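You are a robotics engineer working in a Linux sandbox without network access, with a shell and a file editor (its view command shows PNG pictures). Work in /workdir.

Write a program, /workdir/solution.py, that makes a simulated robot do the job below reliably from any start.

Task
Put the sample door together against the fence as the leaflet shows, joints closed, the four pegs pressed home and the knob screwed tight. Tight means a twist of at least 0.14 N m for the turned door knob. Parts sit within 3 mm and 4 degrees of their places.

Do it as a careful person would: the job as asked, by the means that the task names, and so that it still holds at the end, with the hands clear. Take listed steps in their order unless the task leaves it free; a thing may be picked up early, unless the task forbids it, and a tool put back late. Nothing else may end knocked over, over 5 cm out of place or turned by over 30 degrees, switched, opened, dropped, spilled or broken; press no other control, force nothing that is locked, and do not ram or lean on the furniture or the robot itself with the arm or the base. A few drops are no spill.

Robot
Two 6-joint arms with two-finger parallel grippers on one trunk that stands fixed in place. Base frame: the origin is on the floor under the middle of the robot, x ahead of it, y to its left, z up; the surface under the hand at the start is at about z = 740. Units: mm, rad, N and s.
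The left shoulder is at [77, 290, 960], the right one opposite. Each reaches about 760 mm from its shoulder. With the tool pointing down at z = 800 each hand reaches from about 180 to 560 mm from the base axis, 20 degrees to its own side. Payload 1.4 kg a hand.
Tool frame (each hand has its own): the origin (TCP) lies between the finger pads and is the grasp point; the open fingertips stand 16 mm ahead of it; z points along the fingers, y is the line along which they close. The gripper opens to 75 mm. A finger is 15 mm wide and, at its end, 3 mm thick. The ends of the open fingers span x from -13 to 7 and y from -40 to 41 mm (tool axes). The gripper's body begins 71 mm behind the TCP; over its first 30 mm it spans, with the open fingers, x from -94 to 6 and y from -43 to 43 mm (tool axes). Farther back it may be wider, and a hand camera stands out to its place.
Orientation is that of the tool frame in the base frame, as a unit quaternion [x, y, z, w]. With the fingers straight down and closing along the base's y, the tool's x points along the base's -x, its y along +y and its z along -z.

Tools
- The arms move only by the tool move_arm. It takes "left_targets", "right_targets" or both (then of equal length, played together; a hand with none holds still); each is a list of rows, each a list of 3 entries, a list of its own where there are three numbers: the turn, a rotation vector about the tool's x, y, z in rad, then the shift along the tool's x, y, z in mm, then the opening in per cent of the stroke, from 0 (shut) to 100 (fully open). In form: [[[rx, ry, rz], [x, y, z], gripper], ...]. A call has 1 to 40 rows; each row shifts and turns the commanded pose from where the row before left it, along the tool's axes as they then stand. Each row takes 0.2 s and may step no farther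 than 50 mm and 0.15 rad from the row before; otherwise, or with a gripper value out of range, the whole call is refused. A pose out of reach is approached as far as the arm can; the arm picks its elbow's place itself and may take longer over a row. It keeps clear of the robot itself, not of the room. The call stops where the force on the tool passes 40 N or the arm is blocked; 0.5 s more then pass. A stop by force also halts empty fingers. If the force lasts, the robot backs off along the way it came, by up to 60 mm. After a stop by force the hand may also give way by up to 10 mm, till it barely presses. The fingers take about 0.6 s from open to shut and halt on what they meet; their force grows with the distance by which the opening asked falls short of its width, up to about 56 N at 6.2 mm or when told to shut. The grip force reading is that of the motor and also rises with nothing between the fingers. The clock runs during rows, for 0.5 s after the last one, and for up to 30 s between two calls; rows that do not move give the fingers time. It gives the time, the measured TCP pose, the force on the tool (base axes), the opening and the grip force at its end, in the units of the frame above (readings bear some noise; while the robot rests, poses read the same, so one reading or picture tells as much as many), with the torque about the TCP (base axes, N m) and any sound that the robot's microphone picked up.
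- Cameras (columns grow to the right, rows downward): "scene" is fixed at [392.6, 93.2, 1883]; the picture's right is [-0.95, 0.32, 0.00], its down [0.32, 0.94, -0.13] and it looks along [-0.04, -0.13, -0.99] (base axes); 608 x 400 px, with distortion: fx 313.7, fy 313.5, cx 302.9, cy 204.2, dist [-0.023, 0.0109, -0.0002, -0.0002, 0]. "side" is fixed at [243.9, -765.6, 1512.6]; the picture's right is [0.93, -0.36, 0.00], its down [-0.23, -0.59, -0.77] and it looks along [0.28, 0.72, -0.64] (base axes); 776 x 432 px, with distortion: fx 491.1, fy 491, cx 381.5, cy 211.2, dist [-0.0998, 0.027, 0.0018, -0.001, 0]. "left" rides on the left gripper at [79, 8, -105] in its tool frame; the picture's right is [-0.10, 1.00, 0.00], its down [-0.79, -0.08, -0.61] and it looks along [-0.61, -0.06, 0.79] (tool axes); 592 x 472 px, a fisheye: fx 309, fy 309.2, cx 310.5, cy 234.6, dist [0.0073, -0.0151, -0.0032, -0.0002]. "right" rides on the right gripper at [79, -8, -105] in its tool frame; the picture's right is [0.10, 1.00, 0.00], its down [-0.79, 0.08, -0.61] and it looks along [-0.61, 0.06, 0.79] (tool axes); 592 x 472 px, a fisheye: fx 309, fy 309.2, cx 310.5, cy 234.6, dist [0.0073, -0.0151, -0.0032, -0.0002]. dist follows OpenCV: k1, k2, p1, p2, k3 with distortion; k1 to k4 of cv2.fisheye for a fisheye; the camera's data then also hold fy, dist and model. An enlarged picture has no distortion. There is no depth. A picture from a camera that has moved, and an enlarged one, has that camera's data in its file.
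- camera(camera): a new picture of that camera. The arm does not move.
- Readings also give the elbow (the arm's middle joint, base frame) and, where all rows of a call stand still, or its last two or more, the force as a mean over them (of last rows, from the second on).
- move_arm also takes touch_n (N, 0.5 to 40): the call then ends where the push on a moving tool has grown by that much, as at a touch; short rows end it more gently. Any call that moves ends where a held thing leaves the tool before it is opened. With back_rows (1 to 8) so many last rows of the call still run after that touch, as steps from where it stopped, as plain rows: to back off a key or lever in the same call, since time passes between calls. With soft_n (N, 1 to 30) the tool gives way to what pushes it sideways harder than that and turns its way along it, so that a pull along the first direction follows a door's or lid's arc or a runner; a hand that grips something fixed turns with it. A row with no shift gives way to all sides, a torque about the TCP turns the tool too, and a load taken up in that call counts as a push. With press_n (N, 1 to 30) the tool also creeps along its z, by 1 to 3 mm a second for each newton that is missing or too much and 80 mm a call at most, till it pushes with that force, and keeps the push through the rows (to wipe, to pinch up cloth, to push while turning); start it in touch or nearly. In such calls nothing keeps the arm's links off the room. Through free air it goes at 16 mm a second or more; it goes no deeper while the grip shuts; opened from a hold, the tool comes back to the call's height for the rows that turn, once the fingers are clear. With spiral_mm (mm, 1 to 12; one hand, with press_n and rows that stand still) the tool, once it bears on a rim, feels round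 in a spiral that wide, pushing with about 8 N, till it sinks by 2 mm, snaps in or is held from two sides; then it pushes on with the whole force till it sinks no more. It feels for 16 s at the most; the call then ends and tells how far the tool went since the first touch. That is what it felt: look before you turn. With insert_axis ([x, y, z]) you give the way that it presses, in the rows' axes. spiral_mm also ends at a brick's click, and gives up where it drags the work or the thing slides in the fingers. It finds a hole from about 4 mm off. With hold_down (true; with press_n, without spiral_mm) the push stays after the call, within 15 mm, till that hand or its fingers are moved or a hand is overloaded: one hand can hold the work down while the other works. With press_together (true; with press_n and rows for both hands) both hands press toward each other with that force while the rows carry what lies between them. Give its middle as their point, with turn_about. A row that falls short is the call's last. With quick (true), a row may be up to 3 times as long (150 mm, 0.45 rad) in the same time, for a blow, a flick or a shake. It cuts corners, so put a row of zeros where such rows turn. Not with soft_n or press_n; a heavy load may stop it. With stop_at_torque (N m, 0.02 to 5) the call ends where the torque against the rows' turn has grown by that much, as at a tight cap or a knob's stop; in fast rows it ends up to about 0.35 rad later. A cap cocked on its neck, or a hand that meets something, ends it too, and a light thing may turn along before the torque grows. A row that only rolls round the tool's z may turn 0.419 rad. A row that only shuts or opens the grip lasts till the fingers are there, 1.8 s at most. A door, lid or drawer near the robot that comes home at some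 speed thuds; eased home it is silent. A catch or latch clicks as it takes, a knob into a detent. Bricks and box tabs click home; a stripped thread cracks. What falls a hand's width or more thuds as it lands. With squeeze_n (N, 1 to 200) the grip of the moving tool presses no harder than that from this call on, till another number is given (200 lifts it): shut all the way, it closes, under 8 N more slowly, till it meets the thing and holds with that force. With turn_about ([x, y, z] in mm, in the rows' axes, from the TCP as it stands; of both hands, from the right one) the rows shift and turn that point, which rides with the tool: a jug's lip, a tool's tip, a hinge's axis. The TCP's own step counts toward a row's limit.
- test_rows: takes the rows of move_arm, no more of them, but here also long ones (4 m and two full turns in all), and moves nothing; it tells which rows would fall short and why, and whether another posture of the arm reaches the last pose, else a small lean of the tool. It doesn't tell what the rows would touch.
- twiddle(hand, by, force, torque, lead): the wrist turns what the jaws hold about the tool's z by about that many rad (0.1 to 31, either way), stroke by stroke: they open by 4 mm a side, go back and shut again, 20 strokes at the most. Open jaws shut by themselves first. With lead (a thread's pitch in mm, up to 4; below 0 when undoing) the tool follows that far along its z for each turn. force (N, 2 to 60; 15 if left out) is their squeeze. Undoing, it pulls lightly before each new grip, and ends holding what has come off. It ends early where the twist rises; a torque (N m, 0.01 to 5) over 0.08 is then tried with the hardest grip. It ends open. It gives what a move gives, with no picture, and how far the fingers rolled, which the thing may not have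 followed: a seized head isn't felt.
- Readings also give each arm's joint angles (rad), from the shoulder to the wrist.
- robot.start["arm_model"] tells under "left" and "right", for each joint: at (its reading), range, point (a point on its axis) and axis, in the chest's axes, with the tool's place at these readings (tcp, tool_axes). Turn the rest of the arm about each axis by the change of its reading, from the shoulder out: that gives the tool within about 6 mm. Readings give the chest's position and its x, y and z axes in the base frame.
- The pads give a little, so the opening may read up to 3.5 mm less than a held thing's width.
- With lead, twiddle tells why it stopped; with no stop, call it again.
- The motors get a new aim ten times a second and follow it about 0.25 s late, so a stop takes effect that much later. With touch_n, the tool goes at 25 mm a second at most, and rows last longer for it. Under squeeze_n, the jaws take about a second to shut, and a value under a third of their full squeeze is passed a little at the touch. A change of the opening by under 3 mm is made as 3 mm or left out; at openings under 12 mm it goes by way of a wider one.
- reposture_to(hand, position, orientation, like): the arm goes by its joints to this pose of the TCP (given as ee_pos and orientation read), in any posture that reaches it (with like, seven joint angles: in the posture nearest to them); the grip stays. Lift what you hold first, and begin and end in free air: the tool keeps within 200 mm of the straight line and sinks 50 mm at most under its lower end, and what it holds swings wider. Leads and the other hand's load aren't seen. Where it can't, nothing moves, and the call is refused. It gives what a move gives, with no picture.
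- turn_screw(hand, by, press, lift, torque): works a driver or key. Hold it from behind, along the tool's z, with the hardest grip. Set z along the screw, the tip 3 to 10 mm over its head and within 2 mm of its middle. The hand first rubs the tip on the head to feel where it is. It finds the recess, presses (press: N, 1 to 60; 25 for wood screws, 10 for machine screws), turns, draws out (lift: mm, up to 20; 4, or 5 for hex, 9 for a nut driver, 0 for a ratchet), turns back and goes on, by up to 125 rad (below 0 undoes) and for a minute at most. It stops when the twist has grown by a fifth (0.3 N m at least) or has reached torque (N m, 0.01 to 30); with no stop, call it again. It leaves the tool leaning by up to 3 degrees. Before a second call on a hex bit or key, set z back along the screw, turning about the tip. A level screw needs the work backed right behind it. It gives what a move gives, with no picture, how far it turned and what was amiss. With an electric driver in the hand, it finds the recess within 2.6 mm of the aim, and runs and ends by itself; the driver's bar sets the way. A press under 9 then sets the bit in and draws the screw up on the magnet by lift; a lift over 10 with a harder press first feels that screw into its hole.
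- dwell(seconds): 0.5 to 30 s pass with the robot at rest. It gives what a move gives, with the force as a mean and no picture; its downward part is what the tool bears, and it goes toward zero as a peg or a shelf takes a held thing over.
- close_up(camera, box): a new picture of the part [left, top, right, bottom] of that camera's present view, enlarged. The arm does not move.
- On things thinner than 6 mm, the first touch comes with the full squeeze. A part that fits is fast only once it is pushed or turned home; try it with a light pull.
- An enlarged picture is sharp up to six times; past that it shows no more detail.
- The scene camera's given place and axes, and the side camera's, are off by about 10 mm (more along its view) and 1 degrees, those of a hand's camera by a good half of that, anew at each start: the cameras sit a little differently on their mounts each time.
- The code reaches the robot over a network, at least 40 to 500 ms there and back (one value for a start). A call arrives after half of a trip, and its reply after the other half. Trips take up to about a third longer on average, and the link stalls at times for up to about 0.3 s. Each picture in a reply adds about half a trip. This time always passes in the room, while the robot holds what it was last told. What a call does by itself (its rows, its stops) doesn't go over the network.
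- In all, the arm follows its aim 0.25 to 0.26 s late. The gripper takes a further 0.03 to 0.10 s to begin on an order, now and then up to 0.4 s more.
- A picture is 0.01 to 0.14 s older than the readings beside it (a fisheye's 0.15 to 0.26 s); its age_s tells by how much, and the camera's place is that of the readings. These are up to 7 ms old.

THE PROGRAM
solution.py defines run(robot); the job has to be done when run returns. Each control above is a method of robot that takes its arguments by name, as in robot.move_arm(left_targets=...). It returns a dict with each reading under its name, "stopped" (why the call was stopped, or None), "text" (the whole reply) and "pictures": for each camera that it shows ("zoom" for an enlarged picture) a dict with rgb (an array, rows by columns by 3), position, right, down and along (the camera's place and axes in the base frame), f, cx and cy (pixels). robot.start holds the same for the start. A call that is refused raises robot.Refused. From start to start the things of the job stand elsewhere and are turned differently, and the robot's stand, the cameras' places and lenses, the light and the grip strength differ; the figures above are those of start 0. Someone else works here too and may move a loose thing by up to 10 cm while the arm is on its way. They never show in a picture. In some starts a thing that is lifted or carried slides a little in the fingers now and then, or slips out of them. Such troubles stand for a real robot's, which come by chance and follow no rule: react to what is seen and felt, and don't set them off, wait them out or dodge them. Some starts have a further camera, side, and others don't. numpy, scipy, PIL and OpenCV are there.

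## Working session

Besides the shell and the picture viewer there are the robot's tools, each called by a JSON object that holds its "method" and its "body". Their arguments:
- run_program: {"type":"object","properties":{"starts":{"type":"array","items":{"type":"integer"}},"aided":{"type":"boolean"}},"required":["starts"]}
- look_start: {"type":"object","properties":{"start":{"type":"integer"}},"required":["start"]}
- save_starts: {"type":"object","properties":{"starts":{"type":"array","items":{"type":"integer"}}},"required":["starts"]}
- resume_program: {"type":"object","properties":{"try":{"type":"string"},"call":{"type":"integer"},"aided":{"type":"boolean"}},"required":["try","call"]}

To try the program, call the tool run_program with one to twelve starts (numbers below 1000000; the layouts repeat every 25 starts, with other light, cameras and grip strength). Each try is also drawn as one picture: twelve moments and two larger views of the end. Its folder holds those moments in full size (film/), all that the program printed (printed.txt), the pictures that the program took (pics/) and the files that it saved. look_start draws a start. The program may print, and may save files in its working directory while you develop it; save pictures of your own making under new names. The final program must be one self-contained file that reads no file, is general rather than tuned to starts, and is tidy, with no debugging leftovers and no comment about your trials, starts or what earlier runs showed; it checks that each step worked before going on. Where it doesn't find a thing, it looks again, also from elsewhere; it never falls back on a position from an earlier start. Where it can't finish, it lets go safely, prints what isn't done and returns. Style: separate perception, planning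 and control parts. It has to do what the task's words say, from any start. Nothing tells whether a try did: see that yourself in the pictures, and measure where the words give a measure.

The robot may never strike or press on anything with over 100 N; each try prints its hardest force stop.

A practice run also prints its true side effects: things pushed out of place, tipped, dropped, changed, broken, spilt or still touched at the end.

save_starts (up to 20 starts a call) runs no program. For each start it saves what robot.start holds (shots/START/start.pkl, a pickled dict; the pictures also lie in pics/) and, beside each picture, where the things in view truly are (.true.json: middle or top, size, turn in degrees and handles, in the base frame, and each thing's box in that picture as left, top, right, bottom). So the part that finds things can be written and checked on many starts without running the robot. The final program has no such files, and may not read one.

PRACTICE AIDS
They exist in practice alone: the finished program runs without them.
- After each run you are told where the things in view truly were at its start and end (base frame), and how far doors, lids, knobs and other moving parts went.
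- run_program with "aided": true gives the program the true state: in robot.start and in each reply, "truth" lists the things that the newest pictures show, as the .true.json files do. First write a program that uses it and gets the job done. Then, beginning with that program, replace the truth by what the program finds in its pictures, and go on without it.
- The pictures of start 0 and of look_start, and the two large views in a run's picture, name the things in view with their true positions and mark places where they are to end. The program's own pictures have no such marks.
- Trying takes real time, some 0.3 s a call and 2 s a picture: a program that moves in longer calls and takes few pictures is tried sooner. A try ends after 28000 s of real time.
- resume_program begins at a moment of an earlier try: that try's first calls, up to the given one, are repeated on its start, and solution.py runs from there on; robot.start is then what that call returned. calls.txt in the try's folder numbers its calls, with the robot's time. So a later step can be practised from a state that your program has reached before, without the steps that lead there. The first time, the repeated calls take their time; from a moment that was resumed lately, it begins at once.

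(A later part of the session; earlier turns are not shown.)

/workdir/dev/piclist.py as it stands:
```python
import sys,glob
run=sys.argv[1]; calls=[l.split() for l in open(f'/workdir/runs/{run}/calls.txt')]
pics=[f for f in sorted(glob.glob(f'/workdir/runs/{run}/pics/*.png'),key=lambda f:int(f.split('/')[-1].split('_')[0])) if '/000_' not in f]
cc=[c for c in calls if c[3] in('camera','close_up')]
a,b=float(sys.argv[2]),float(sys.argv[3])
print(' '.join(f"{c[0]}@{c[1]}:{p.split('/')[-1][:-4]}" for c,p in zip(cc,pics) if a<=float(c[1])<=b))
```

View /tmp/m801.png

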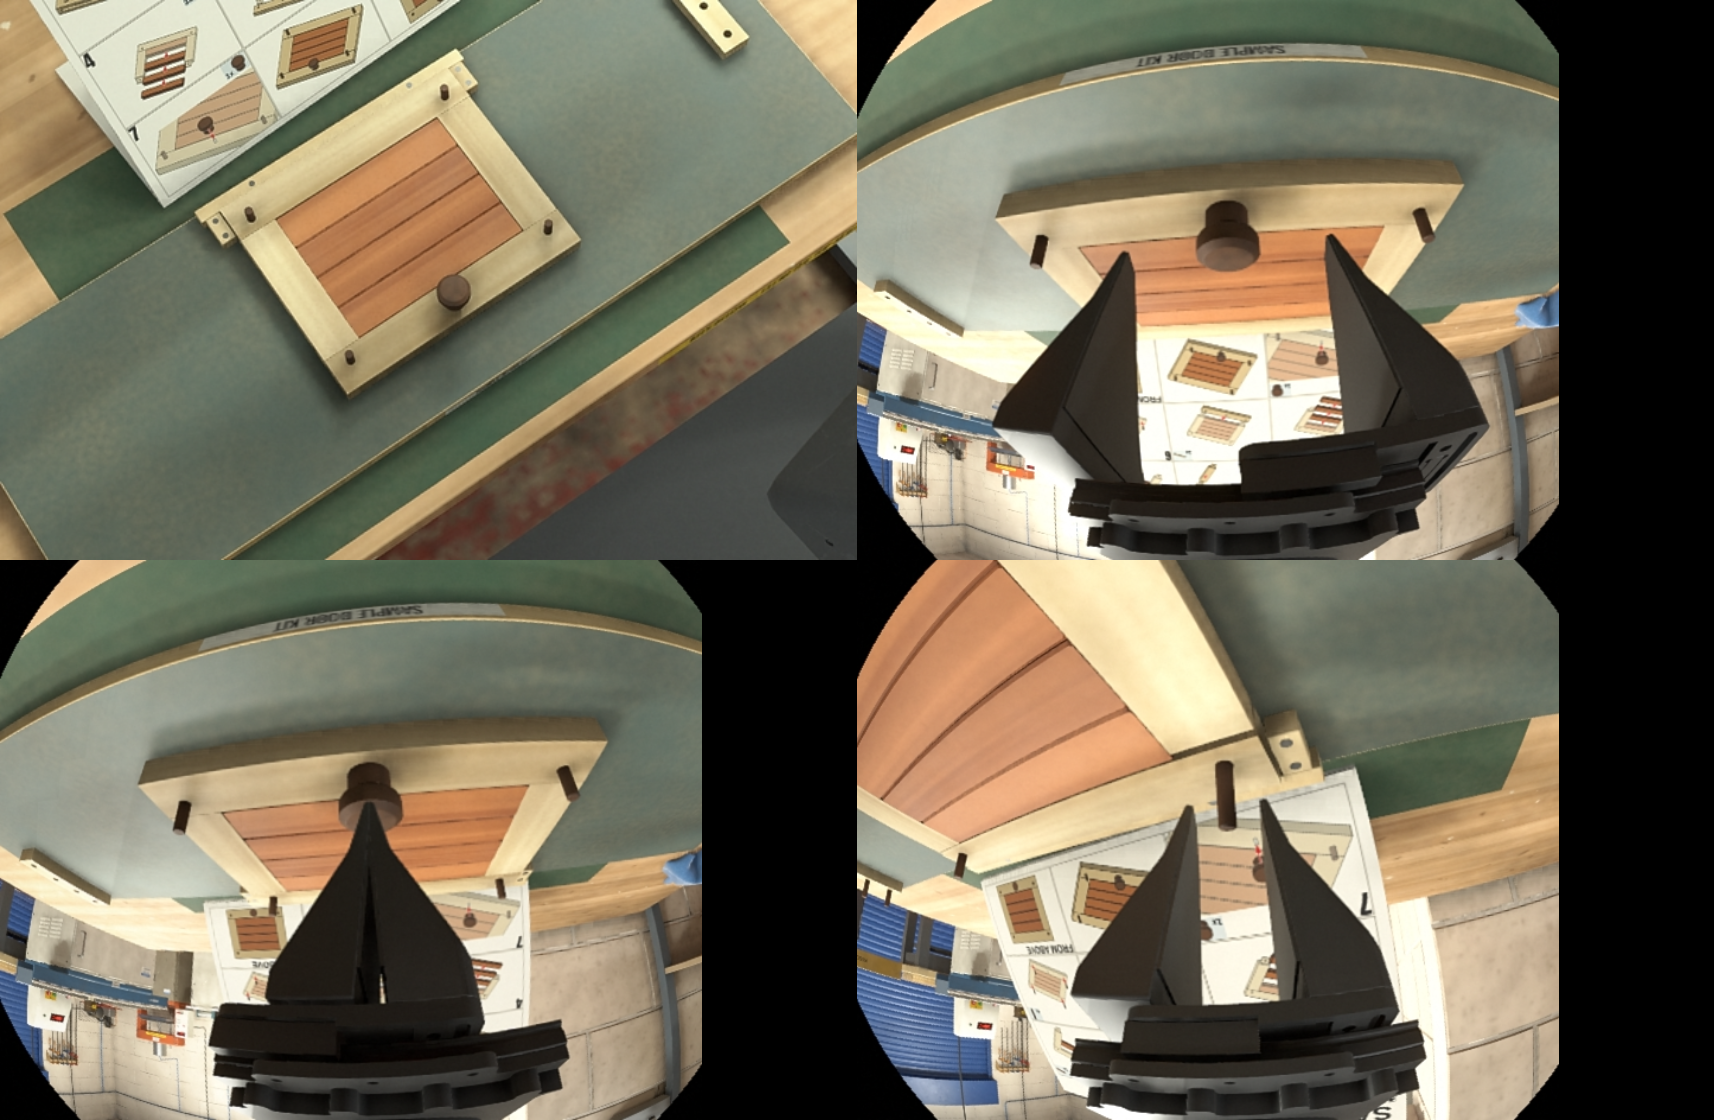

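{"method": "run_program", "body": {"starts": [812,813,814,815,816,817,818,819,820,821,822,823]}}

```text
start 812: the program ran to its end; ended at 1729 s after 951 calls; force stops 0; side effects: none; picture: runs/054_start812/film.png
truly, at the start (base frame, mm): tongued stile middle [348.0, -283.0, 767.0], turned -79.0 degrees; tenoned rail middle [550.0, -135.0, 766.0], turned -90.0 degrees; tenoned rail middle [550.0, -210.0, 766.0], turned -90.0 degrees; tongued board middle [400.0, 375.0, 766.0], turned -90.0 degrees; tongued board middle [453.0, 413.0, 766.0], turned -90.0 degrees; tongued board middle [548.0, 375.0, 766.0], turned -90.0 degrees; tongued board middle [622.0, 375.0, 766.0], turned -90.0 degrees; walnut peg middle [515.0, -305.0, 776.0], turned 0.0 degrees; walnut peg middle [553.0, -305.0, 776.0], turned 0.0 degrees; walnut peg middle [591.0, -305.0, 776.0], turned 0.0 degrees; walnut peg middle [629.0, -305.0, 776.0], turned 0.0 degrees; turned door knob middle [483.0, -267.0, 771.0], turned -60.0 degrees; sample door kit board middle [510.0, 70.0, 755.0], turned -90.0 degrees; grooved stile middle [622.0, 70.0, 766.0], turned -90.0 degrees
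truly, at the end (base frame, mm): tongued stile middle [442.0, 70.0, 771.0], turned 90.0 degrees; tenoned rail middle [531.0, 181.0, 766.0], turned 90.0 degrees; tenoned rail middle [531.0, -41.0, 766.0], turned -90.0 degrees; tongued board middle [587.0, 70.0, 766.0], turned -90.0 degrees; tongued board middle [551.0, 70.0, 766.0], turned -90.0 degrees; tongued board middle [515.0, 71.0, 766.0], turned -90.0 degrees; tongued board middle [479.0, 71.0, 766.0], turned -90.0 degrees; walnut peg middle [617.0, -40.0, 777.0], turned 27.0 degrees; walnut peg middle [617.0, 180.0, 777.0], turned 62.0 degrees; walnut peg middle [446.0, -40.0, 777.0], turned 45.0 degrees; walnut peg middle [446.0, 180.0, 777.0], turned 120.0 degrees; turned door knob middle [440.0, 70.0, 789.0], turned 118.0 degrees
While pressing peg 4 home: the peg sticks in its hole.
The door is finished.

start 813: the program ran to its end; ended at 1599 s after 885 calls; force stops 0; side effects: none; picture: runs/054_start813/film.png
truly, at the start (base frame, mm): tongued stile middle [320.0, -318.0, 771.0], turned -99.0 degrees; tenoned rail middle [500.0, -185.0, 766.0], turned -90.0 degrees; tenoned rail middle [561.0, -282.0, 766.0], turned -72.0 degrees; tongued board middle [309.0, 417.0, 765.0], turned -120.0 degrees; tongued board middle [424.0, 325.0, 766.0], turned -90.0 degrees; tongued board middle [498.0, 325.0, 766.0], turned -90.0 degrees; tongued board middle [572.0, 325.0, 766.0], turned -90.0 degrees; walnut peg middle [465.0, -355.0, 776.0], turned 0.0 degrees; walnut peg middle [503.0, -355.0, 776.0], turned 0.0 degrees; walnut peg middle [541.0, -355.0, 776.0], turned 0.0 degrees; walnut peg middle [579.0, -355.0, 776.0], turned 0.0 degrees; turned door knob middle [410.0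, -364.0, 771.0], turned 155.0 degrees; sample door kit board middle [460.0, 20.0, 755.0], turned -90.0 degrees; grooved stile middle [572.0, 20.0, 766.0], turned -90.0 degrees
truly, at the end (base frame, mm): tongued stile middle [393.0, 20.0, 771.0], turned 90.0 degrees; tenoned rail middle [481.0, -91.0, 766.0], turned -90.0 degrees; tenoned rail middle [481.0, 131.0, 766.0], turned 90.0 degrees; tongued board middle [430.0, 20.0, 766.0], turned -90.0 degrees; tongued board middle [538.0, 20.0, 766.0], turned -90.0 degrees; tongued board middle [502.0, 20.0, 766.0], turned -90.0 degrees; tongued board middle [466.0, 20.0, 766.0], turned -90.0 degrees; walnut peg middle [567.0, -91.0, 777.0], turned 33.0 degrees; walnut peg middle [567.0, 129.0, 777.0], turned 57.0 degrees; walnut peg middle [396.0, -90.0, 777.0], turned 41.0 degrees; walnut peg middle [396.0, 130.0, 777.0], turned 63.0 degrees; turned door knob middle [390.0, 20.0, 789.0], turned -36.0 degrees
While laying board 1: the left arm stopped short: stopped in row 8 (left hand): the held thing left the tool; the commanded pose is now the measured one.
The door is finished.

start 814: the program ran to its end; ended at 1397 s after 754 calls; force stops 0; side effects: none; picture: runs/054_start814/film.png
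truly, at the start (base frame, mm): tongued stile middle [394.0, -325.0, 771.0], turned 90.0 degrees; tenoned rail middle [550.0, -235.0, 766.0], turned -90.0 degrees; tenoned rail middle [550.0, -310.0, 766.0], turned -90.0 degrees; tongued board middle [377.0, 203.0, 766.0], turned -111.0 degrees; tongued board middle [474.0, 275.0, 766.0], turned -90.0 degrees; tongued board middle [548.0, 275.0, 766.0], turned -90.0 degrees; tongued board middle [622.0, 275.0, 766.0], turned -90.0 degrees; walnut peg middle [515.0, -405.0, 776.0], turned 0.0 degrees; walnut peg middle [553.0, -405.0, 776.0], turned 0.0 degrees; walnut peg middle [591.0, -405.0, 776.0], turned 0.0 degrees; walnut peg middle [629.0, -405.0, 776.0], turned 0.0 degrees; turned door knob middle [460.0, -405.0, 771.0], turned 0.0 degrees; sample door kit board middle [510.0, -30.0, 755.0], turned -90.0 degrees; grooved stile middle [622.0, -30.0, 766.0], turned -90.0 degrees
truly, at the end (base frame, mm): tongued stile middle [443.0, -30.0, 771.0], turned 90.0 degrees; tenoned rail middle [531.0, 81.0, 766.0], turned 90.0 degrees; tenoned rail middle [531.0, -141.0, 766.0], turned -90.0 degrees; tongued board middle [588.0, -29.0, 766.0], turned -90.0 degrees; tongued board middle [552.0, -30.0, 766.0], turned -90.0 degrees; tongued board middle [516.0, -29.0, 766.0], turned -90.0 degrees; tongued board middle [480.0, -30.0, 766.0], turned -90.0 degrees; walnut peg middle [617.0, -140.0, 777.0], turned 29.0 degrees; walnut peg middle [617.0, 80.0, 777.0], turned 104.0 degrees; walnut peg middle [446.0, -140.0, 777.0], turned 33.0 degrees; walnut peg middle [446.0, 80.0, 777.0], turned 56.0 degrees; turned door knob middle [440.0, -30.0, 789.0], turned 165.0 degrees
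The door is finished.

start 815: the program ran to its end; ended at 400 s after 256 calls; force stops 0; side effects: none; picture: runs/054_start815/film.png
truly, at the start (base frame, mm): tongued stile middle [394.0, -275.0, 771.0], turned 90.0 degrees; tenoned rail middle [550.0, -185.0, 766.0], turned -90.0 degrees; tenoned rail middle [550.0, -260.0, 766.0], turned -90.0 degrees; tongued board middle [333.0, 236.0, 749.0], turned -91.0 degrees; tongued board middle [474.0, 325.0, 766.0], turned -90.0 degrees; tongued board middle [548.0, 325.0, 766.0], turned -90.0 degrees; tongued board middle [622.0, 325.0, 766.0], turned -90.0 degrees; walnut peg middle [515.0, -355.0, 776.0], turned 0.0 degrees; walnut peg middle [553.0, -355.0, 776.0], turned 0.0 degrees; walnut peg middle [591.0, -355.0, 776.0], turned 0.0 degrees; walnut peg middle [629.0, -355.0, 776.0], turned 0.0 degrees; turned door knob middle [460.0, -364.0, 771.0], turned -177.0 degrees; sample door kit board middle [510.0, 20.0, 755.0], turned -90.0 degrees; grooved stile middle [622.0, 20.0, 766.0], turned -90.0 degrees
truly, at the end (base frame, mm): tongued stile middle [393.0, -275.0, 771.0], turned 90.0 degrees; tenoned rail middle [526.0, -280.0, 766.0], turned -91.0 degrees; tenoned rail middle [531.0, -100.0, 772.0], turned -90.0 degrees; tongued board middle [392.0, 293.0, 766.0], turned -90.0 degrees; tongued board middle [474.0, 325.0, 766.0], turned -90.0 degrees; tongued board middle [548.0, 325.0, 766.0], turned -90.0 degrees; tongued board middle [622.0, 325.0, 766.0], turned -90.0 degrees; walnut peg middle [515.0, -355.0, 776.0], turned 0.0 degrees; walnut peg middle [553.0, -355.0, 776.0], turned 0.0 degrees; walnut peg middle [591.0, -355.0, 776.0], turned 0.0 degrees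; walnut peg middle [629.0, -355.0, 776.0], turned 0.0 degrees; turned door knob middle [460.0, -364.0, 771.0], turned -177.0 degrees
While laying the left rail: the frame isn't where it was.
While clearing the rail out of the way: the frame isn't where it was.
While clearing the rail out of the way: the frame isn't where it was.
While freeing the hands: the frame isn't where it was.
While bringing the frame back to the fence: no hand can push it the right way.
While bringing the frame back to the fence: no hand can push it the right way.
While bringing the frame back to the fence: no hand can push it the right way.
While bringing the frame back to the fence: no hand can push it the right way.
While bringing the frame back to the fence: no hand can push it the right way.
While bringing the frame back to the fence: no hand can push it the right way.
While bringing the frame back to the fence: no hand can push it the right way.
While bringing the frame back to the fence: no hand can push it the right way.
While bringing the frame back to the fence: no hand can push it the right way.
Not done: bringing the frame back to the fence and the steps after it.

start 816: the program ran to its end; ended at 1582 s after 979 calls; force stops 1, the hardest at 40 N; side effects: none; picture: runs/054_start816/film.png
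truly, at the start (base frame, mm): tongued stile middle [319.0, -358.0, 771.0], turned -90.0 degrees; tenoned rail middle [500.0, -235.0, 766.0], turned -90.0 degrees; tenoned rail middle [529.0, -315.0, 766.0], turned 102.0 degrees; tongued board middle [316.0, 284.0, 766.0], turned -65.0 degrees; tongued board middle [419.0, 366.0, 766.0], turned 88.0 degrees; tongued board middle [498.0, 275.0, 766.0], turned -90.0 degrees; tongued board middle [572.0, 275.0, 766.0], turned -90.0 degrees; walnut peg middle [465.0, -405.0, 776.0], turned 0.0 degrees; walnut peg middle [503.0, -405.0, 776.0], turned 0.0 degrees; walnut peg middle [541.0, -405.0, 776.0], turned 0.0 degrees; walnut peg middle [579.0, -405.0, 776.0], turned 0.0 degrees; turned door knob middle [391.0, -376.0, 771.0], turned -142.0 degrees; sample door kit board middle [460.0, -30.0, 755.0], turned -90.0 degrees; grooved stile middle [572.0, -30.0, 766.0], turned -90.0 degrees
truly, at the end (base frame, mm): tongued stile middle [393.0, -30.0, 771.0], turned 90.0 degrees; tenoned rail middle [481.0, -142.0, 766.0], turned -90.0 degrees; tenoned rail middle [481.0, 80.0, 766.0], turned 90.0 degrees; tongued board middle [430.0, -31.0, 766.0], turned -90.0 degrees; tongued board middle [538.0, -31.0, 766.0], turned -90.0 degrees; tongued board middle [502.0, -31.0, 766.0], turned -90.0 degrees; tongued board middle [466.0, -31.0, 766.0], turned -90.0 degrees; walnut peg middle [567.0, -141.0, 777.0], turned 33.0 degrees; walnut peg middle [567.0, 79.0, 777.0], turned 52.0 degrees; walnut peg middle [396.0, -140.0, 777.0], turned 40.0 degrees; walnut peg middle [396.0, 80.0, 777.0], turned 63.0 degrees; turned door knob middle [390.0, -30.0, 789.0], turned -11.0 degrees
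While laying the left rail: the right arm stopped short: stopped in row 7 (right hand): the held thing left the tool; the commanded pose is now the measured one.
While pressing peg 3 home: the peg hasn't snapped in.
The door is finished.

start 817: the program ran to its end; ended at 1310 s after 782 calls; force stops 0; side effects: none; picture: runs/054_start817/film.png
truly, at the start (base frame, mm): tongued stile middle [394.0, -375.0, 771.0], turned 90.0 degrees; tenoned rail middle [550.0, -285.0, 766.0], turned -90.0 degrees; tenoned rail middle [550.0, -360.0, 766.0], turned -90.0 degrees; tongued board middle [400.0, 225.0, 766.0], turned -90.0 degrees; tongued board middle [474.0, 225.0, 766.0], turned -90.0 degrees; tongued board middle [548.0, 225.0, 766.0], turned -90.0 degrees; tongued board middle [622.0, 225.0, 766.0], turned -90.0 degrees; walnut peg middle [515.0, -455.0, 776.0], turned 0.0 degrees; walnut peg middle [553.0, -455.0, 776.0], turned 0.0 degrees; walnut peg middle [591.0, -455.0, 776.0], turned 0.0 degrees; walnut peg middle [629.0, -455.0, 776.0], turned 0.0 degrees; turned door knob middle [475.0, -420.0, 771.0], turned 118.0 degrees; sample door kit board middle [510.0, -80.0, 755.0], turned -90.0 degrees
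truly, at the end (base frame, mm): tongued stile middle [442.0, -80.0, 771.0], turned 90.0 degrees; tenoned rail middle [531.0, 31.0, 766.0], turned 90.0 degrees; tenoned rail middle [531.0, -191.0, 766.0], turned -90.0 degrees; tongued board middle [587.0, -79.0, 766.0], turned -90.0 degrees; tongued board middle [551.0, -79.0, 766.0], turned -90.0 degrees; tongued board middle [515.0, -79.0, 766.0], turned -90.0 degrees; tongued board middle [479.0, -79.0, 766.0], turned -90.0 degrees; walnut peg middle [616.0, -189.0, 777.0], turned 29.0 degrees; walnut peg middle [616.0, 31.0, 777.0], turned 44.0 degrees; walnut peg middle [446.0, -190.0, 777.0], turned 33.0 degrees; walnut peg middle [445.0, 30.0, 777.0], turned 57.0 degrees; turned door knob middle [439.0, -80.0, 789.0], turned -84.0 degrees
The door is finished.

start 818: the program ran to its end; ended at 1472 s after 801 calls; force stops 0; side effects: none; picture: runs/054_start818/film.png
truly, at the start (base frame, mm): tongued stile middle [394.0, -275.0, 771.0], turned 90.0 degrees; tenoned rail middle [550.0, -185.0, 766.0], turned -90.0 degrees; tenoned rail middle [550.0, -260.0, 766.0], turned -90.0 degrees; tongued board middle [387.0, 402.0, 766.0], turned 90.0 degrees; tongued board middle [474.0, 325.0, 766.0], turned -90.0 degrees; tongued board middle [548.0, 325.0, 766.0], turned -90.0 degrees; tongued board middle [622.0, 325.0, 766.0], turned -90.0 degrees; walnut peg middle [515.0, -355.0, 776.0], turned 0.0 degrees; walnut peg middle [553.0, -355.0, 776.0], turned 0.0 degrees; walnut peg middle [591.0, -355.0, 776.0], turned 0.0 degrees; walnut peg middle [629.0, -355.0, 776.0], turned 0.0 degrees; turned door knob middle [467.0, -364.0, 771.0], turned 6.0 degrees; sample door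 kit board middle [510.0, 20.0, 755.0], turned -90.0 degrees; grooved stile middle [622.0, 20.0, 766.0], turned -90.0 degrees
truly, at the end (base frame, mm): tongued stile middle [443.0, 18.0, 771.0], turned 90.0 degrees; tenoned rail middle [531.0, 130.0, 766.0], turned 90.0 degrees; tenoned rail middle [531.0, -92.0, 766.0], turned -90.0 degrees; tongued board middle [588.0, 19.0, 766.0], turned -90.0 degrees; tongued board middle [552.0, 19.0, 766.0], turned -90.0 degrees; tongued board middle [516.0, 19.0, 766.0], turned -90.0 degrees; tongued board middle [480.0, 18.0, 766.0], turned -90.0 degrees; walnut peg middle [617.0, -91.0, 777.0], turned 31.0 degrees; walnut peg middle [617.0, 129.0, 777.0], turned 89.0 degrees; walnut peg middle [446.0, -92.0, 777.0], turned 38.0 degrees; walnut peg middle [446.0, 128.0, 777.0], turned 58.0 degrees; turned door knob middle [440.0, 18.0, 789.0], turned 169.0 degrees
The door is finished.

start 819: the program ran to its end; ended at 1652 s after 890 calls; force stops 0; side effects: none; picture: runs/054_start819/film.png
truly, at the start (base frame, mm): tongued stile middle [366.0, -415.0, 771.0], turned 78.0 degrees; tenoned rail middle [550.0, -235.0, 766.0], turned -90.0 degrees; tenoned rail middle [548.0, -338.0, 766.0], turned 88.0 degrees; tongued board middle [400.0, 275.0, 766.0], turned -90.0 degrees; tongued board middle [474.0, 275.0, 766.0], turned -90.0 degrees; tongued board middle [548.0, 275.0, 766.0], turned -90.0 degrees; tongued board middle [622.0, 275.0, 766.0], turned -90.0 degrees; walnut peg middle [515.0, -405.0, 776.0], turned 0.0 degrees; walnut peg middle [553.0, -405.0, 776.0], turned 0.0 degrees; walnut peg middle [591.0, -405.0, 776.0], turned 0.0 degrees; walnut peg middle [629.0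, -405.0, 776.0], turned 0.0 degrees; turned door knob middle [460.0, -405.0, 771.0], turned 0.0 degrees; sample door kit board middle [510.0, -30.0, 755.0], turned -90.0 degrees; grooved stile middle [622.0, -30.0, 766.0], turned -90.0 degrees
truly, at the end (base frame, mm): tongued stile middle [442.0, -30.0, 771.0], turned 90.0 degrees; tenoned rail middle [531.0, 80.0, 766.0], turned 90.0 degrees; tenoned rail middle [531.0, -142.0, 766.0], turned -90.0 degrees; tongued board middle [587.0, -31.0, 766.0], turned -90.0 degrees; tongued board middle [551.0, -31.0, 766.0], turned -90.0 degrees; tongued board middle [515.0, -31.0, 766.0], turned -90.0 degrees; tongued board middle [479.0, -31.0, 766.0], turned -90.0 degrees; walnut peg middle [617.0, -141.0, 777.0], turned 30.0 degrees; walnut peg middle [616.0, 79.0, 777.0], turned 109.0 degrees; walnut peg middle [446.0, -140.0, 777.0], turned 35.0 degrees; walnut peg middle [446.0, 80.0, 777.0], turned 56.0 degrees; turned door knob middle [440.0, -30.0, 789.0], turned 168.0 degrees
While laying the left rail: the rail is stuck.
The door is finished.

start 820: the program ran to its end; ended at 1684 s after 894 calls; force stops 1, the hardest at 40 N; side effects: none; picture: runs/054_start820/film.png
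truly, at the start (base frame, mm): tongued stile middle [344.0, -325.0, 771.0], turned 90.0 degrees; tenoned rail middle [500.0, -235.0, 766.0], turned -90.0 degrees; tenoned rail middle [500.0, -310.0, 766.0], turned -90.0 degrees; tongued board middle [350.0, 275.0, 766.0], turned -90.0 degrees; tongued board middle [424.0, 275.0, 766.0], turned -90.0 degrees; tongued board middle [498.0, 275.0, 766.0], turned -90.0 degrees; tongued board middle [572.0, 275.0, 766.0], turned -90.0 degrees; walnut peg middle [465.0, -405.0, 776.0], turned 0.0 degrees; walnut peg middle [503.0, -405.0, 776.0], turned 0.0 degrees; walnut peg middle [541.0, -405.0, 776.0], turned 0.0 degrees; walnut peg middle [579.0, -405.0, 776.0], turned 0.0 degrees; turned door knob middle [414.0, -421.0, 771.0], turned 41.0 degrees; sample door kit board middle [460.0, -30.0, 755.0], turned -90.0 degrees; grooved stile middle [572.0, -30.0, 766.0], turned -90.0 degrees
truly, at the end (base frame, mm): tongued stile middle [393.0, -31.0, 771.0], turned 90.0 degrees; tenoned rail middle [481.0, 81.0, 766.0], turned 90.0 degrees; tenoned rail middle [481.0, -141.0, 766.0], turned -90.0 degrees; tongued board middle [538.0, -30.0, 766.0], turned -90.0 degrees; tongued board middle [502.0, -30.0, 766.0], turned -90.0 degrees; tongued board middle [466.0, -30.0, 766.0], turned -90.0 degrees; tongued board middle [430.0, -30.0, 766.0], turned -90.0 degrees; walnut peg middle [567.0, -141.0, 777.0], turned 32.0 degrees; walnut peg middle [567.0, 79.0, 777.0], turned 50.0 degrees; walnut peg middle [396.0, -141.0, 777.0], turned 44.0 degrees; walnut peg middle [396.0, 79.0, 777.0], turned 61.0 degrees; turned door knob middle [390.0, -31.0, 789.0], turned -146.0 degrees
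While laying the tongued stile: the right hand is held back by [ 3.  3. -6.] mm.
While pressing peg 3 home: the peg hasn't snapped in.
The door is finished.

start 821: the program ran to its end; ended at 1317 s after 712 calls; force stops 0; side effects: none; picture: runs/054_start821/film.png
truly, at the start (base frame, mm): tongued stile middle [394.0, -375.0, 771.0], turned 90.0 degrees; tenoned rail middle [550.0, -285.0, 766.0], turned -90.0 degrees; tenoned rail middle [550.0, -360.0, 766.0], turned -90.0 degrees; tongued board middle [400.0, 225.0, 766.0], turned -90.0 degrees; tongued board middle [474.0, 225.0, 766.0], turned -90.0 degrees; tongued board middle [548.0, 225.0, 766.0], turned -90.0 degrees; tongued board middle [622.0, 225.0, 766.0], turned -90.0 degrees; walnut peg middle [515.0, -455.0, 776.0], turned 0.0 degrees; walnut peg middle [553.0, -455.0, 776.0], turned 0.0 degrees; walnut peg middle [591.0, -455.0, 776.0], turned 0.0 degrees; walnut peg middle [629.0, -455.0, 776.0], turned 0.0 degrees; turned door knob middle [460.0, -455.0, 771.0], turned 0.0 degrees; sample door kit board middle [510.0, -80.0, 755.0], turned -90.0 degrees; grooved stile middle [622.0, -80.0, 766.0], turned -90.0 degrees
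truly, at the end (base frame, mm): tongued stile middle [443.0, -81.0, 771.0], turned 90.0 degrees; tenoned rail middle [531.0, 31.0, 766.0], turned 90.0 degrees; tenoned rail middle [531.0, -191.0, 766.0], turned -90.0 degrees; tongued board middle [588.0, -80.0, 766.0], turned -90.0 degrees; tongued board middle [552.0, -80.0, 766.0], turned -90.0 degrees; tongued board middle [516.0, -80.0, 766.0], turned -90.0 degrees; tongued board middle [480.0, -80.0, 766.0], turned -90.0 degrees; walnut peg middle [617.0, -191.0, 777.0], turned 26.0 degrees; walnut peg middle [617.0, 29.0, 777.0], turned 48.0 degrees; walnut peg middle [446.0, -191.0, 777.0], turned 31.0 degrees; walnut peg middle [446.0, 29.0, 777.0], turned 54.0 degrees; turned door knob middle [440.0, -81.0, 789.0], turned 161.0 degrees
While pressing peg 2 home: the peg hasn't snapped in.
The door is finished.

start 822: the program ran to its end; ended at 1427 s after 742 calls; force stops 0; side effects: none; picture: runs/054_start822/film.png
truly, at the start (base frame, mm): tongued stile middle [394.0, -275.0, 771.0], turned 90.0 degrees; tenoned rail middle [550.0, -185.0, 766.0], turned -90.0 degrees; tenoned rail middle [553.0, -293.0, 766.0], turned -85.0 degrees; tongued board middle [368.0, 268.0, 766.0], turned 119.0 degrees; tongued board middle [474.0, 325.0, 766.0], turned -90.0 degrees; tongued board middle [548.0, 325.0, 766.0], turned -90.0 degrees; tongued board middle [622.0, 325.0, 766.0], turned -90.0 degrees; walnut peg middle [515.0, -355.0, 776.0], turned 0.0 degrees; walnut peg middle [553.0, -355.0, 776.0], turned 0.0 degrees; walnut peg middle [591.0, -355.0, 776.0], turned 0.0 degrees; walnut peg middle [629.0, -355.0, 776.0], turned 0.0 degrees; turned door knob middle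 [460.0, -355.0, 771.0], turned 0.0 degrees; sample door kit board middle [510.0, 20.0, 755.0], turned -90.0 degrees; grooved stile middle [622.0, 20.0, 766.0], turned -90.0 degrees
truly, at the end (base frame, mm): tongued stile middle [443.0, 19.0, 771.0], turned 90.0 degrees; tenoned rail middle [531.0, 130.0, 766.0], turned 90.0 degrees; tenoned rail middle [531.0, -92.0, 766.0], turned -90.0 degrees; tongued board middle [588.0, 20.0, 766.0], turned -90.0 degrees; tongued board middle [552.0, 19.0, 766.0], turned -90.0 degrees; tongued board middle [516.0, 19.0, 766.0], turned -90.0 degrees; tongued board middle [480.0, 19.0, 766.0], turned -90.0 degrees; walnut peg middle [617.0, -91.0, 777.0], turned 32.0 degrees; walnut peg middle [617.0, 129.0, 777.0], turned 108.0 degrees; walnut peg middle [446.0, -91.0, 777.0], turned 39.0 degrees; walnut peg middle [446.0, 129.0, 777.0], turned 58.0 degrees; turned door knob middle [440.0, 19.0, 789.0], turned 152.0 degrees
The door is finished.

start 823: the program ran to its end; ended at 1440 s after 881 calls; force stops 0; side effects: none; picture: runs/054_start823/film.png
truly, at the start (base frame, mm): tongued stile middle [344.0, -225.0, 771.0], turned 90.0 degrees; tenoned rail middle [500.0, -135.0, 766.0], turned -90.0 degrees; tenoned rail middle [566.0, -228.0, 766.0], turned -95.0 degrees; tongued board middle [316.0, 431.0, 766.0], turned -127.0 degrees; tongued board middle [424.0, 375.0, 766.0], turned -90.0 degrees; tongued board middle [498.0, 375.0, 766.0], turned -90.0 degrees; tongued board middle [559.0, 332.0, 766.0], turned -88.0 degrees; walnut peg middle [465.0, -305.0, 776.0], turned 0.0 degrees; walnut peg middle [503.0, -305.0, 776.0], turned 0.0 degrees; walnut peg middle [541.0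, -305.0, 776.0], turned 0.0 degrees; walnut peg middle [579.0, -305.0, 776.0], turned 0.0 degrees; turned door knob middle [426.0, -340.0, 771.0], turned -166.0 degrees; sample door kit board middle [460.0, 70.0, 755.0], turned -90.0 degrees; grooved stile middle [572.0, 70.0, 766.0], turned -90.0 degrees; sample door leaflet middle [746.0, 58.0, 873.0], turned -87.0 degrees
truly, at the end (base frame, mm): tongued stile middle [392.0, 70.0, 771.0], turned 90.0 degrees; tenoned rail middle [481.0, -41.0, 766.0], turned -90.0 degrees; tenoned rail middle [481.0, 181.0, 766.0], turned 90.0 degrees; tongued board middle [537.0, 69.0, 766.0], turned -90.0 degrees; tongued board middle [501.0, 69.0, 766.0], turned -90.0 degrees; tongued board middle [465.0, 70.0, 766.0], turned -90.0 degrees; tongued board middle [429.0, 70.0, 766.0], turned -90.0 degrees; walnut peg middle [567.0, -41.0, 777.0], turned 28.0 degrees; walnut peg middle [567.0, 179.0, 777.0], turned 65.0 degrees; walnut peg middle [396.0, -40.0, 777.0], turned 40.0 degrees; walnut peg middle [396.0, 180.0, 777.0], turned 126.0 degrees; turned door knob middle [390.0, 70.0, 789.0], turned 4.0 degrees
The door is finished.
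```

```bash
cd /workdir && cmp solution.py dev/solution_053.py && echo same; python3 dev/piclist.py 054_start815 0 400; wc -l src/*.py
```

```text
same
3@8.1:004_scene 4@9.4:005_zoom 5@9.6:006_zoom 6@9.8:007_zoom 8@36.0:010_left 10@41.9:013_left 12@46.2:015_left 14@52.5:018_left 17@58.7:022_left 29@71.8:036_left 32@75.7:040_left 34@79.1:042_left 37@82.7:046_left 42@90.2:052_left 45@103.4:057_right 47@108.6:059_right 49@113.1:062_right 51@116.0:064_right 54@119.7:068_right 57@123.2:071_right 61@130.0:076_right 64@133.4:079_right 67@135.7:083_right 71@140.8:087_right 73@144.6:090_right 91@167.4:110_right 93@172.3:113_right 96@176.3:116_right 99@180.2:119_right 102@184.3:123_right 104@190.4:125_right 107@194.3:129_right 112@201.2:134_right 115@215.9:138_left 118@220.1:141_left 123@231.8:147_scene 124@232.9:148_zoom 125@233.1:149_zoom 126@233.2:150_zoom 128@243.3:152_right 131@247.0:156_right 142@258.7:168_right 145@262.6:171_right 147@268.8:173_right 149@270.2:175_right 151@273.5:178_scene 152@274.5:179_zoom 153@274.7:180_zoom 154@274.8:181_zoom 155@276.1:182_right 159@283.4:186_right 161@288.3:189_scene 162@289.3:190_zoom 163@289.5:191_zoom 164@289.6:192_zoom 166@298.2:194_right 169@301.8:197_right 172@305.6:201_right 176@310.5:205_right 177@311.3:206_right 179@315.1:208_right 183@321.6:213_right 185@326.5:215_scene 186@327.6:216_zoom 187@327.8:217_zoom 188@327.9:218_zoom 189@330.8:219_scene 190@331.9:220_zoom 191@332.1:221_zoom 192@332.3:222_zoom 193@335.4:223_scene 194@336.6:224_zoom 195@336.8:225_zoom 196@337.0:226_zoom 197@339.9:227_scene 198@341.0:228_zoom 199@341.2:229_zoom 200@341.3:230_zoom 201@344.3:231_scene 202@345.5:232_zoom 203@345.6:233_zoom 204@345.8:234_zoom 205@348.7:235_scene 206@349.9:236_zoom 207@350.0:237_zoom 208@350.2:238_zoom 209@353.1:239_scene 210@354.2:240_zoom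 211@354.3:241_zoom 212@354.5:242_zoom 213@357.1:243_scene 214@358.2:244_zoom 215@358.4:245_zoom 216@358.6:246_zoom 217@361.2:247_scene 218@362.2:248_zoom 219@362.3:249_zoom 220@362.5:250_zoom 221@365.0:251_scene 222@366.0:252_zoom 223@366.2:253_zoom 224@366.4:254_zoom 225@369.2:255_scene 226@370.4:256_zoom 227@370.6:257_zoom 228@370.7:258_zoom 229@373.5:259_scene 230@374.7:260_zoom 231@374.9:261_zoom 232@375.0:262_zoom 233@377.9:263_scene 234@379.0:264_zoom 235@379.2:265_zoom 236@379.4:266_zoom 237@382.3:267_scene 238@383.4:268_zoom 239@383.5:269_zoom 240@383.7:270_zoom 241@386.4:271_scene 242@387.4:272_zoom 243@387.6:273_zoom 244@387.8:274_zoom 245@390.3:275_scene 246@391.3:276_zoom 247@391.4:277_zoom 248@391.6:278_zoom 249@394.4:279_scene 250@395.5:280_zoom 251@395.7:281_zoom 252@395.9:282_zoom 253@398.7:283_scene 254@399.7:284_zoom 255@399.9:285_zoom 256@400.0:286_zoom
    15 src/00_head.py
    84 src/10_geometry.py
   237 src/20_models.py
   439 src/30_vision.py
   285 src/35_search.py
   287 src/38_bench.py
   586 src/40_planning.py
   508 src/50_arm.py
   498 src/60_skills.py
   283 src/70_job.py
  3222 total
```

View /workdir/runs/054_start815/film.png

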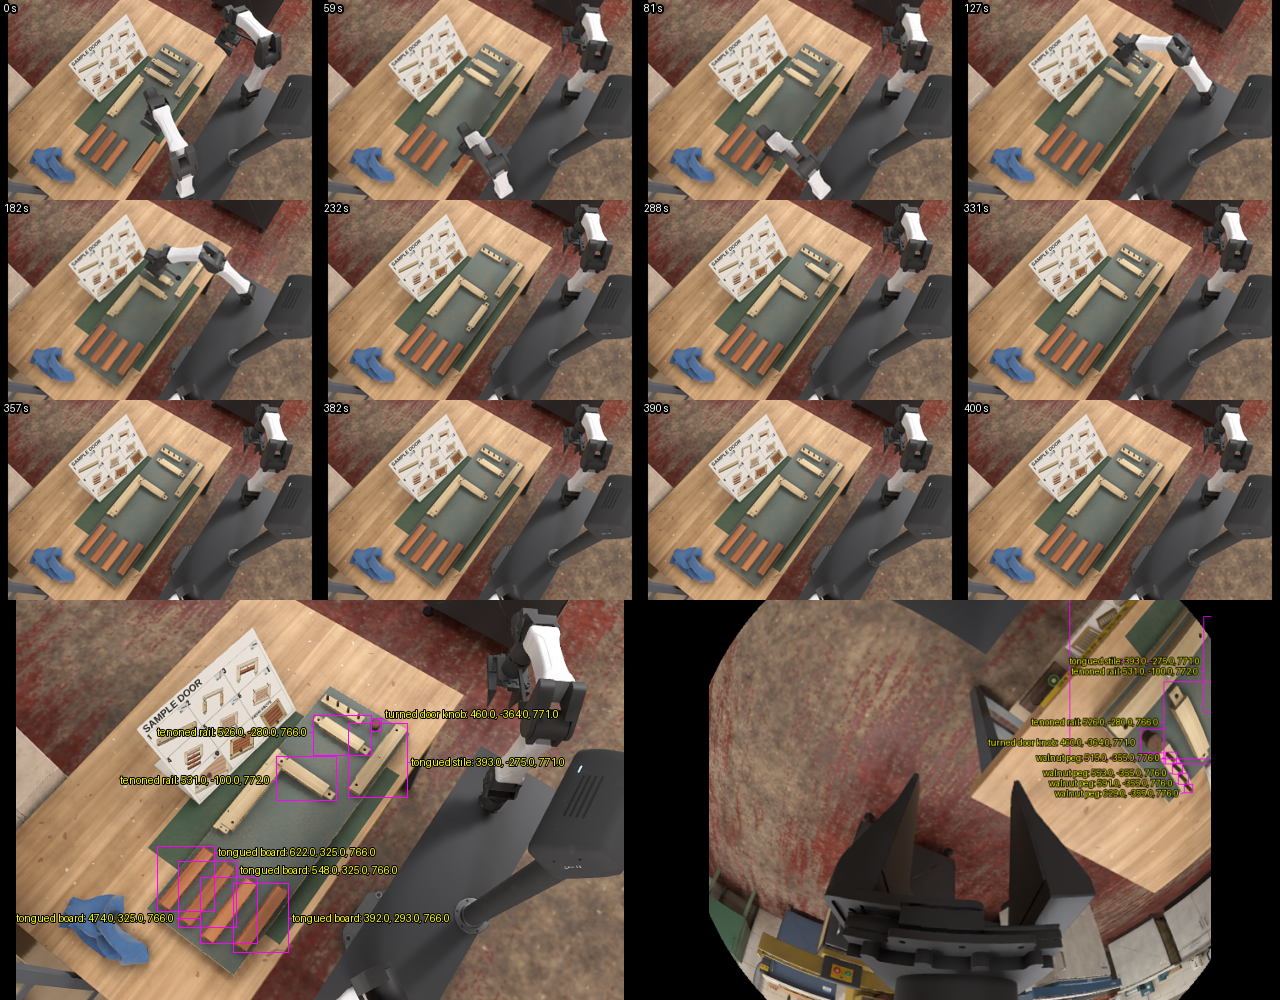

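```bash
cd /workdir && python3 - <<'E'
import cv2, numpy as np
P='runs/054_start815/pics/'
names=['087_right','090_right','110_right','113_right','116_right','149_zoom']
ims=[cv2.imread(P+n+'.png') for n in names]
ims=[cv2.resize(i,(int(i.shape[1]*472/i.shape[0]),472)) for i in ims]
w=max(i.shape[1] for i in ims)
ims=[cv2.copyMakeBorder(i,0,0,0,w-i.shape[1],cv2.BORDER_CONSTANT) for i in ims]
cv2.imwrite('/tmp/m815.png',np.vstack([np.hstack(ims[:3]),np.hstack(ims[3:])]))
E
sed -n 70,104p runs/054_start815/calls.txt | tr '\n' ';'
```

```text
70 140.7 s move_arm;71 140.8 s camera;72 144.6 s move_arm;73 144.6 s camera;74 146.7 s move_arm;75 149.3 s move_arm;76 150.2 s move_arm;77 152.0 s move_arm;78 153.8 s move_arm;79 155.2 s move_arm;80 156.5 s move_arm;81 157.5 s move_arm;82 158.4 s move_arm;83 159.4 s move_arm;84 160.4 s move_arm;85 161.3 s move_arm;86 162.3 s move_arm;87 163.3 s move_arm;88 164.2 s move_arm;89 165.4 s move_arm;90 167.3 s move_arm;91 167.4 s camera;92 172.3 s move_arm;93 172.3 s camera;94 174.4 s move_arm;95 176.2 s move_arm;96 176.3 s camera;97 178.5 s move_arm;98 180.2 s move_arm;99 180.2 s camera;100 182.5 s move_arm;101 184.2 s move_arm;102 184.3 s camera;103 190.3 s move_arm;104 190.4 s camera;
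```

View /tmp/m815.png

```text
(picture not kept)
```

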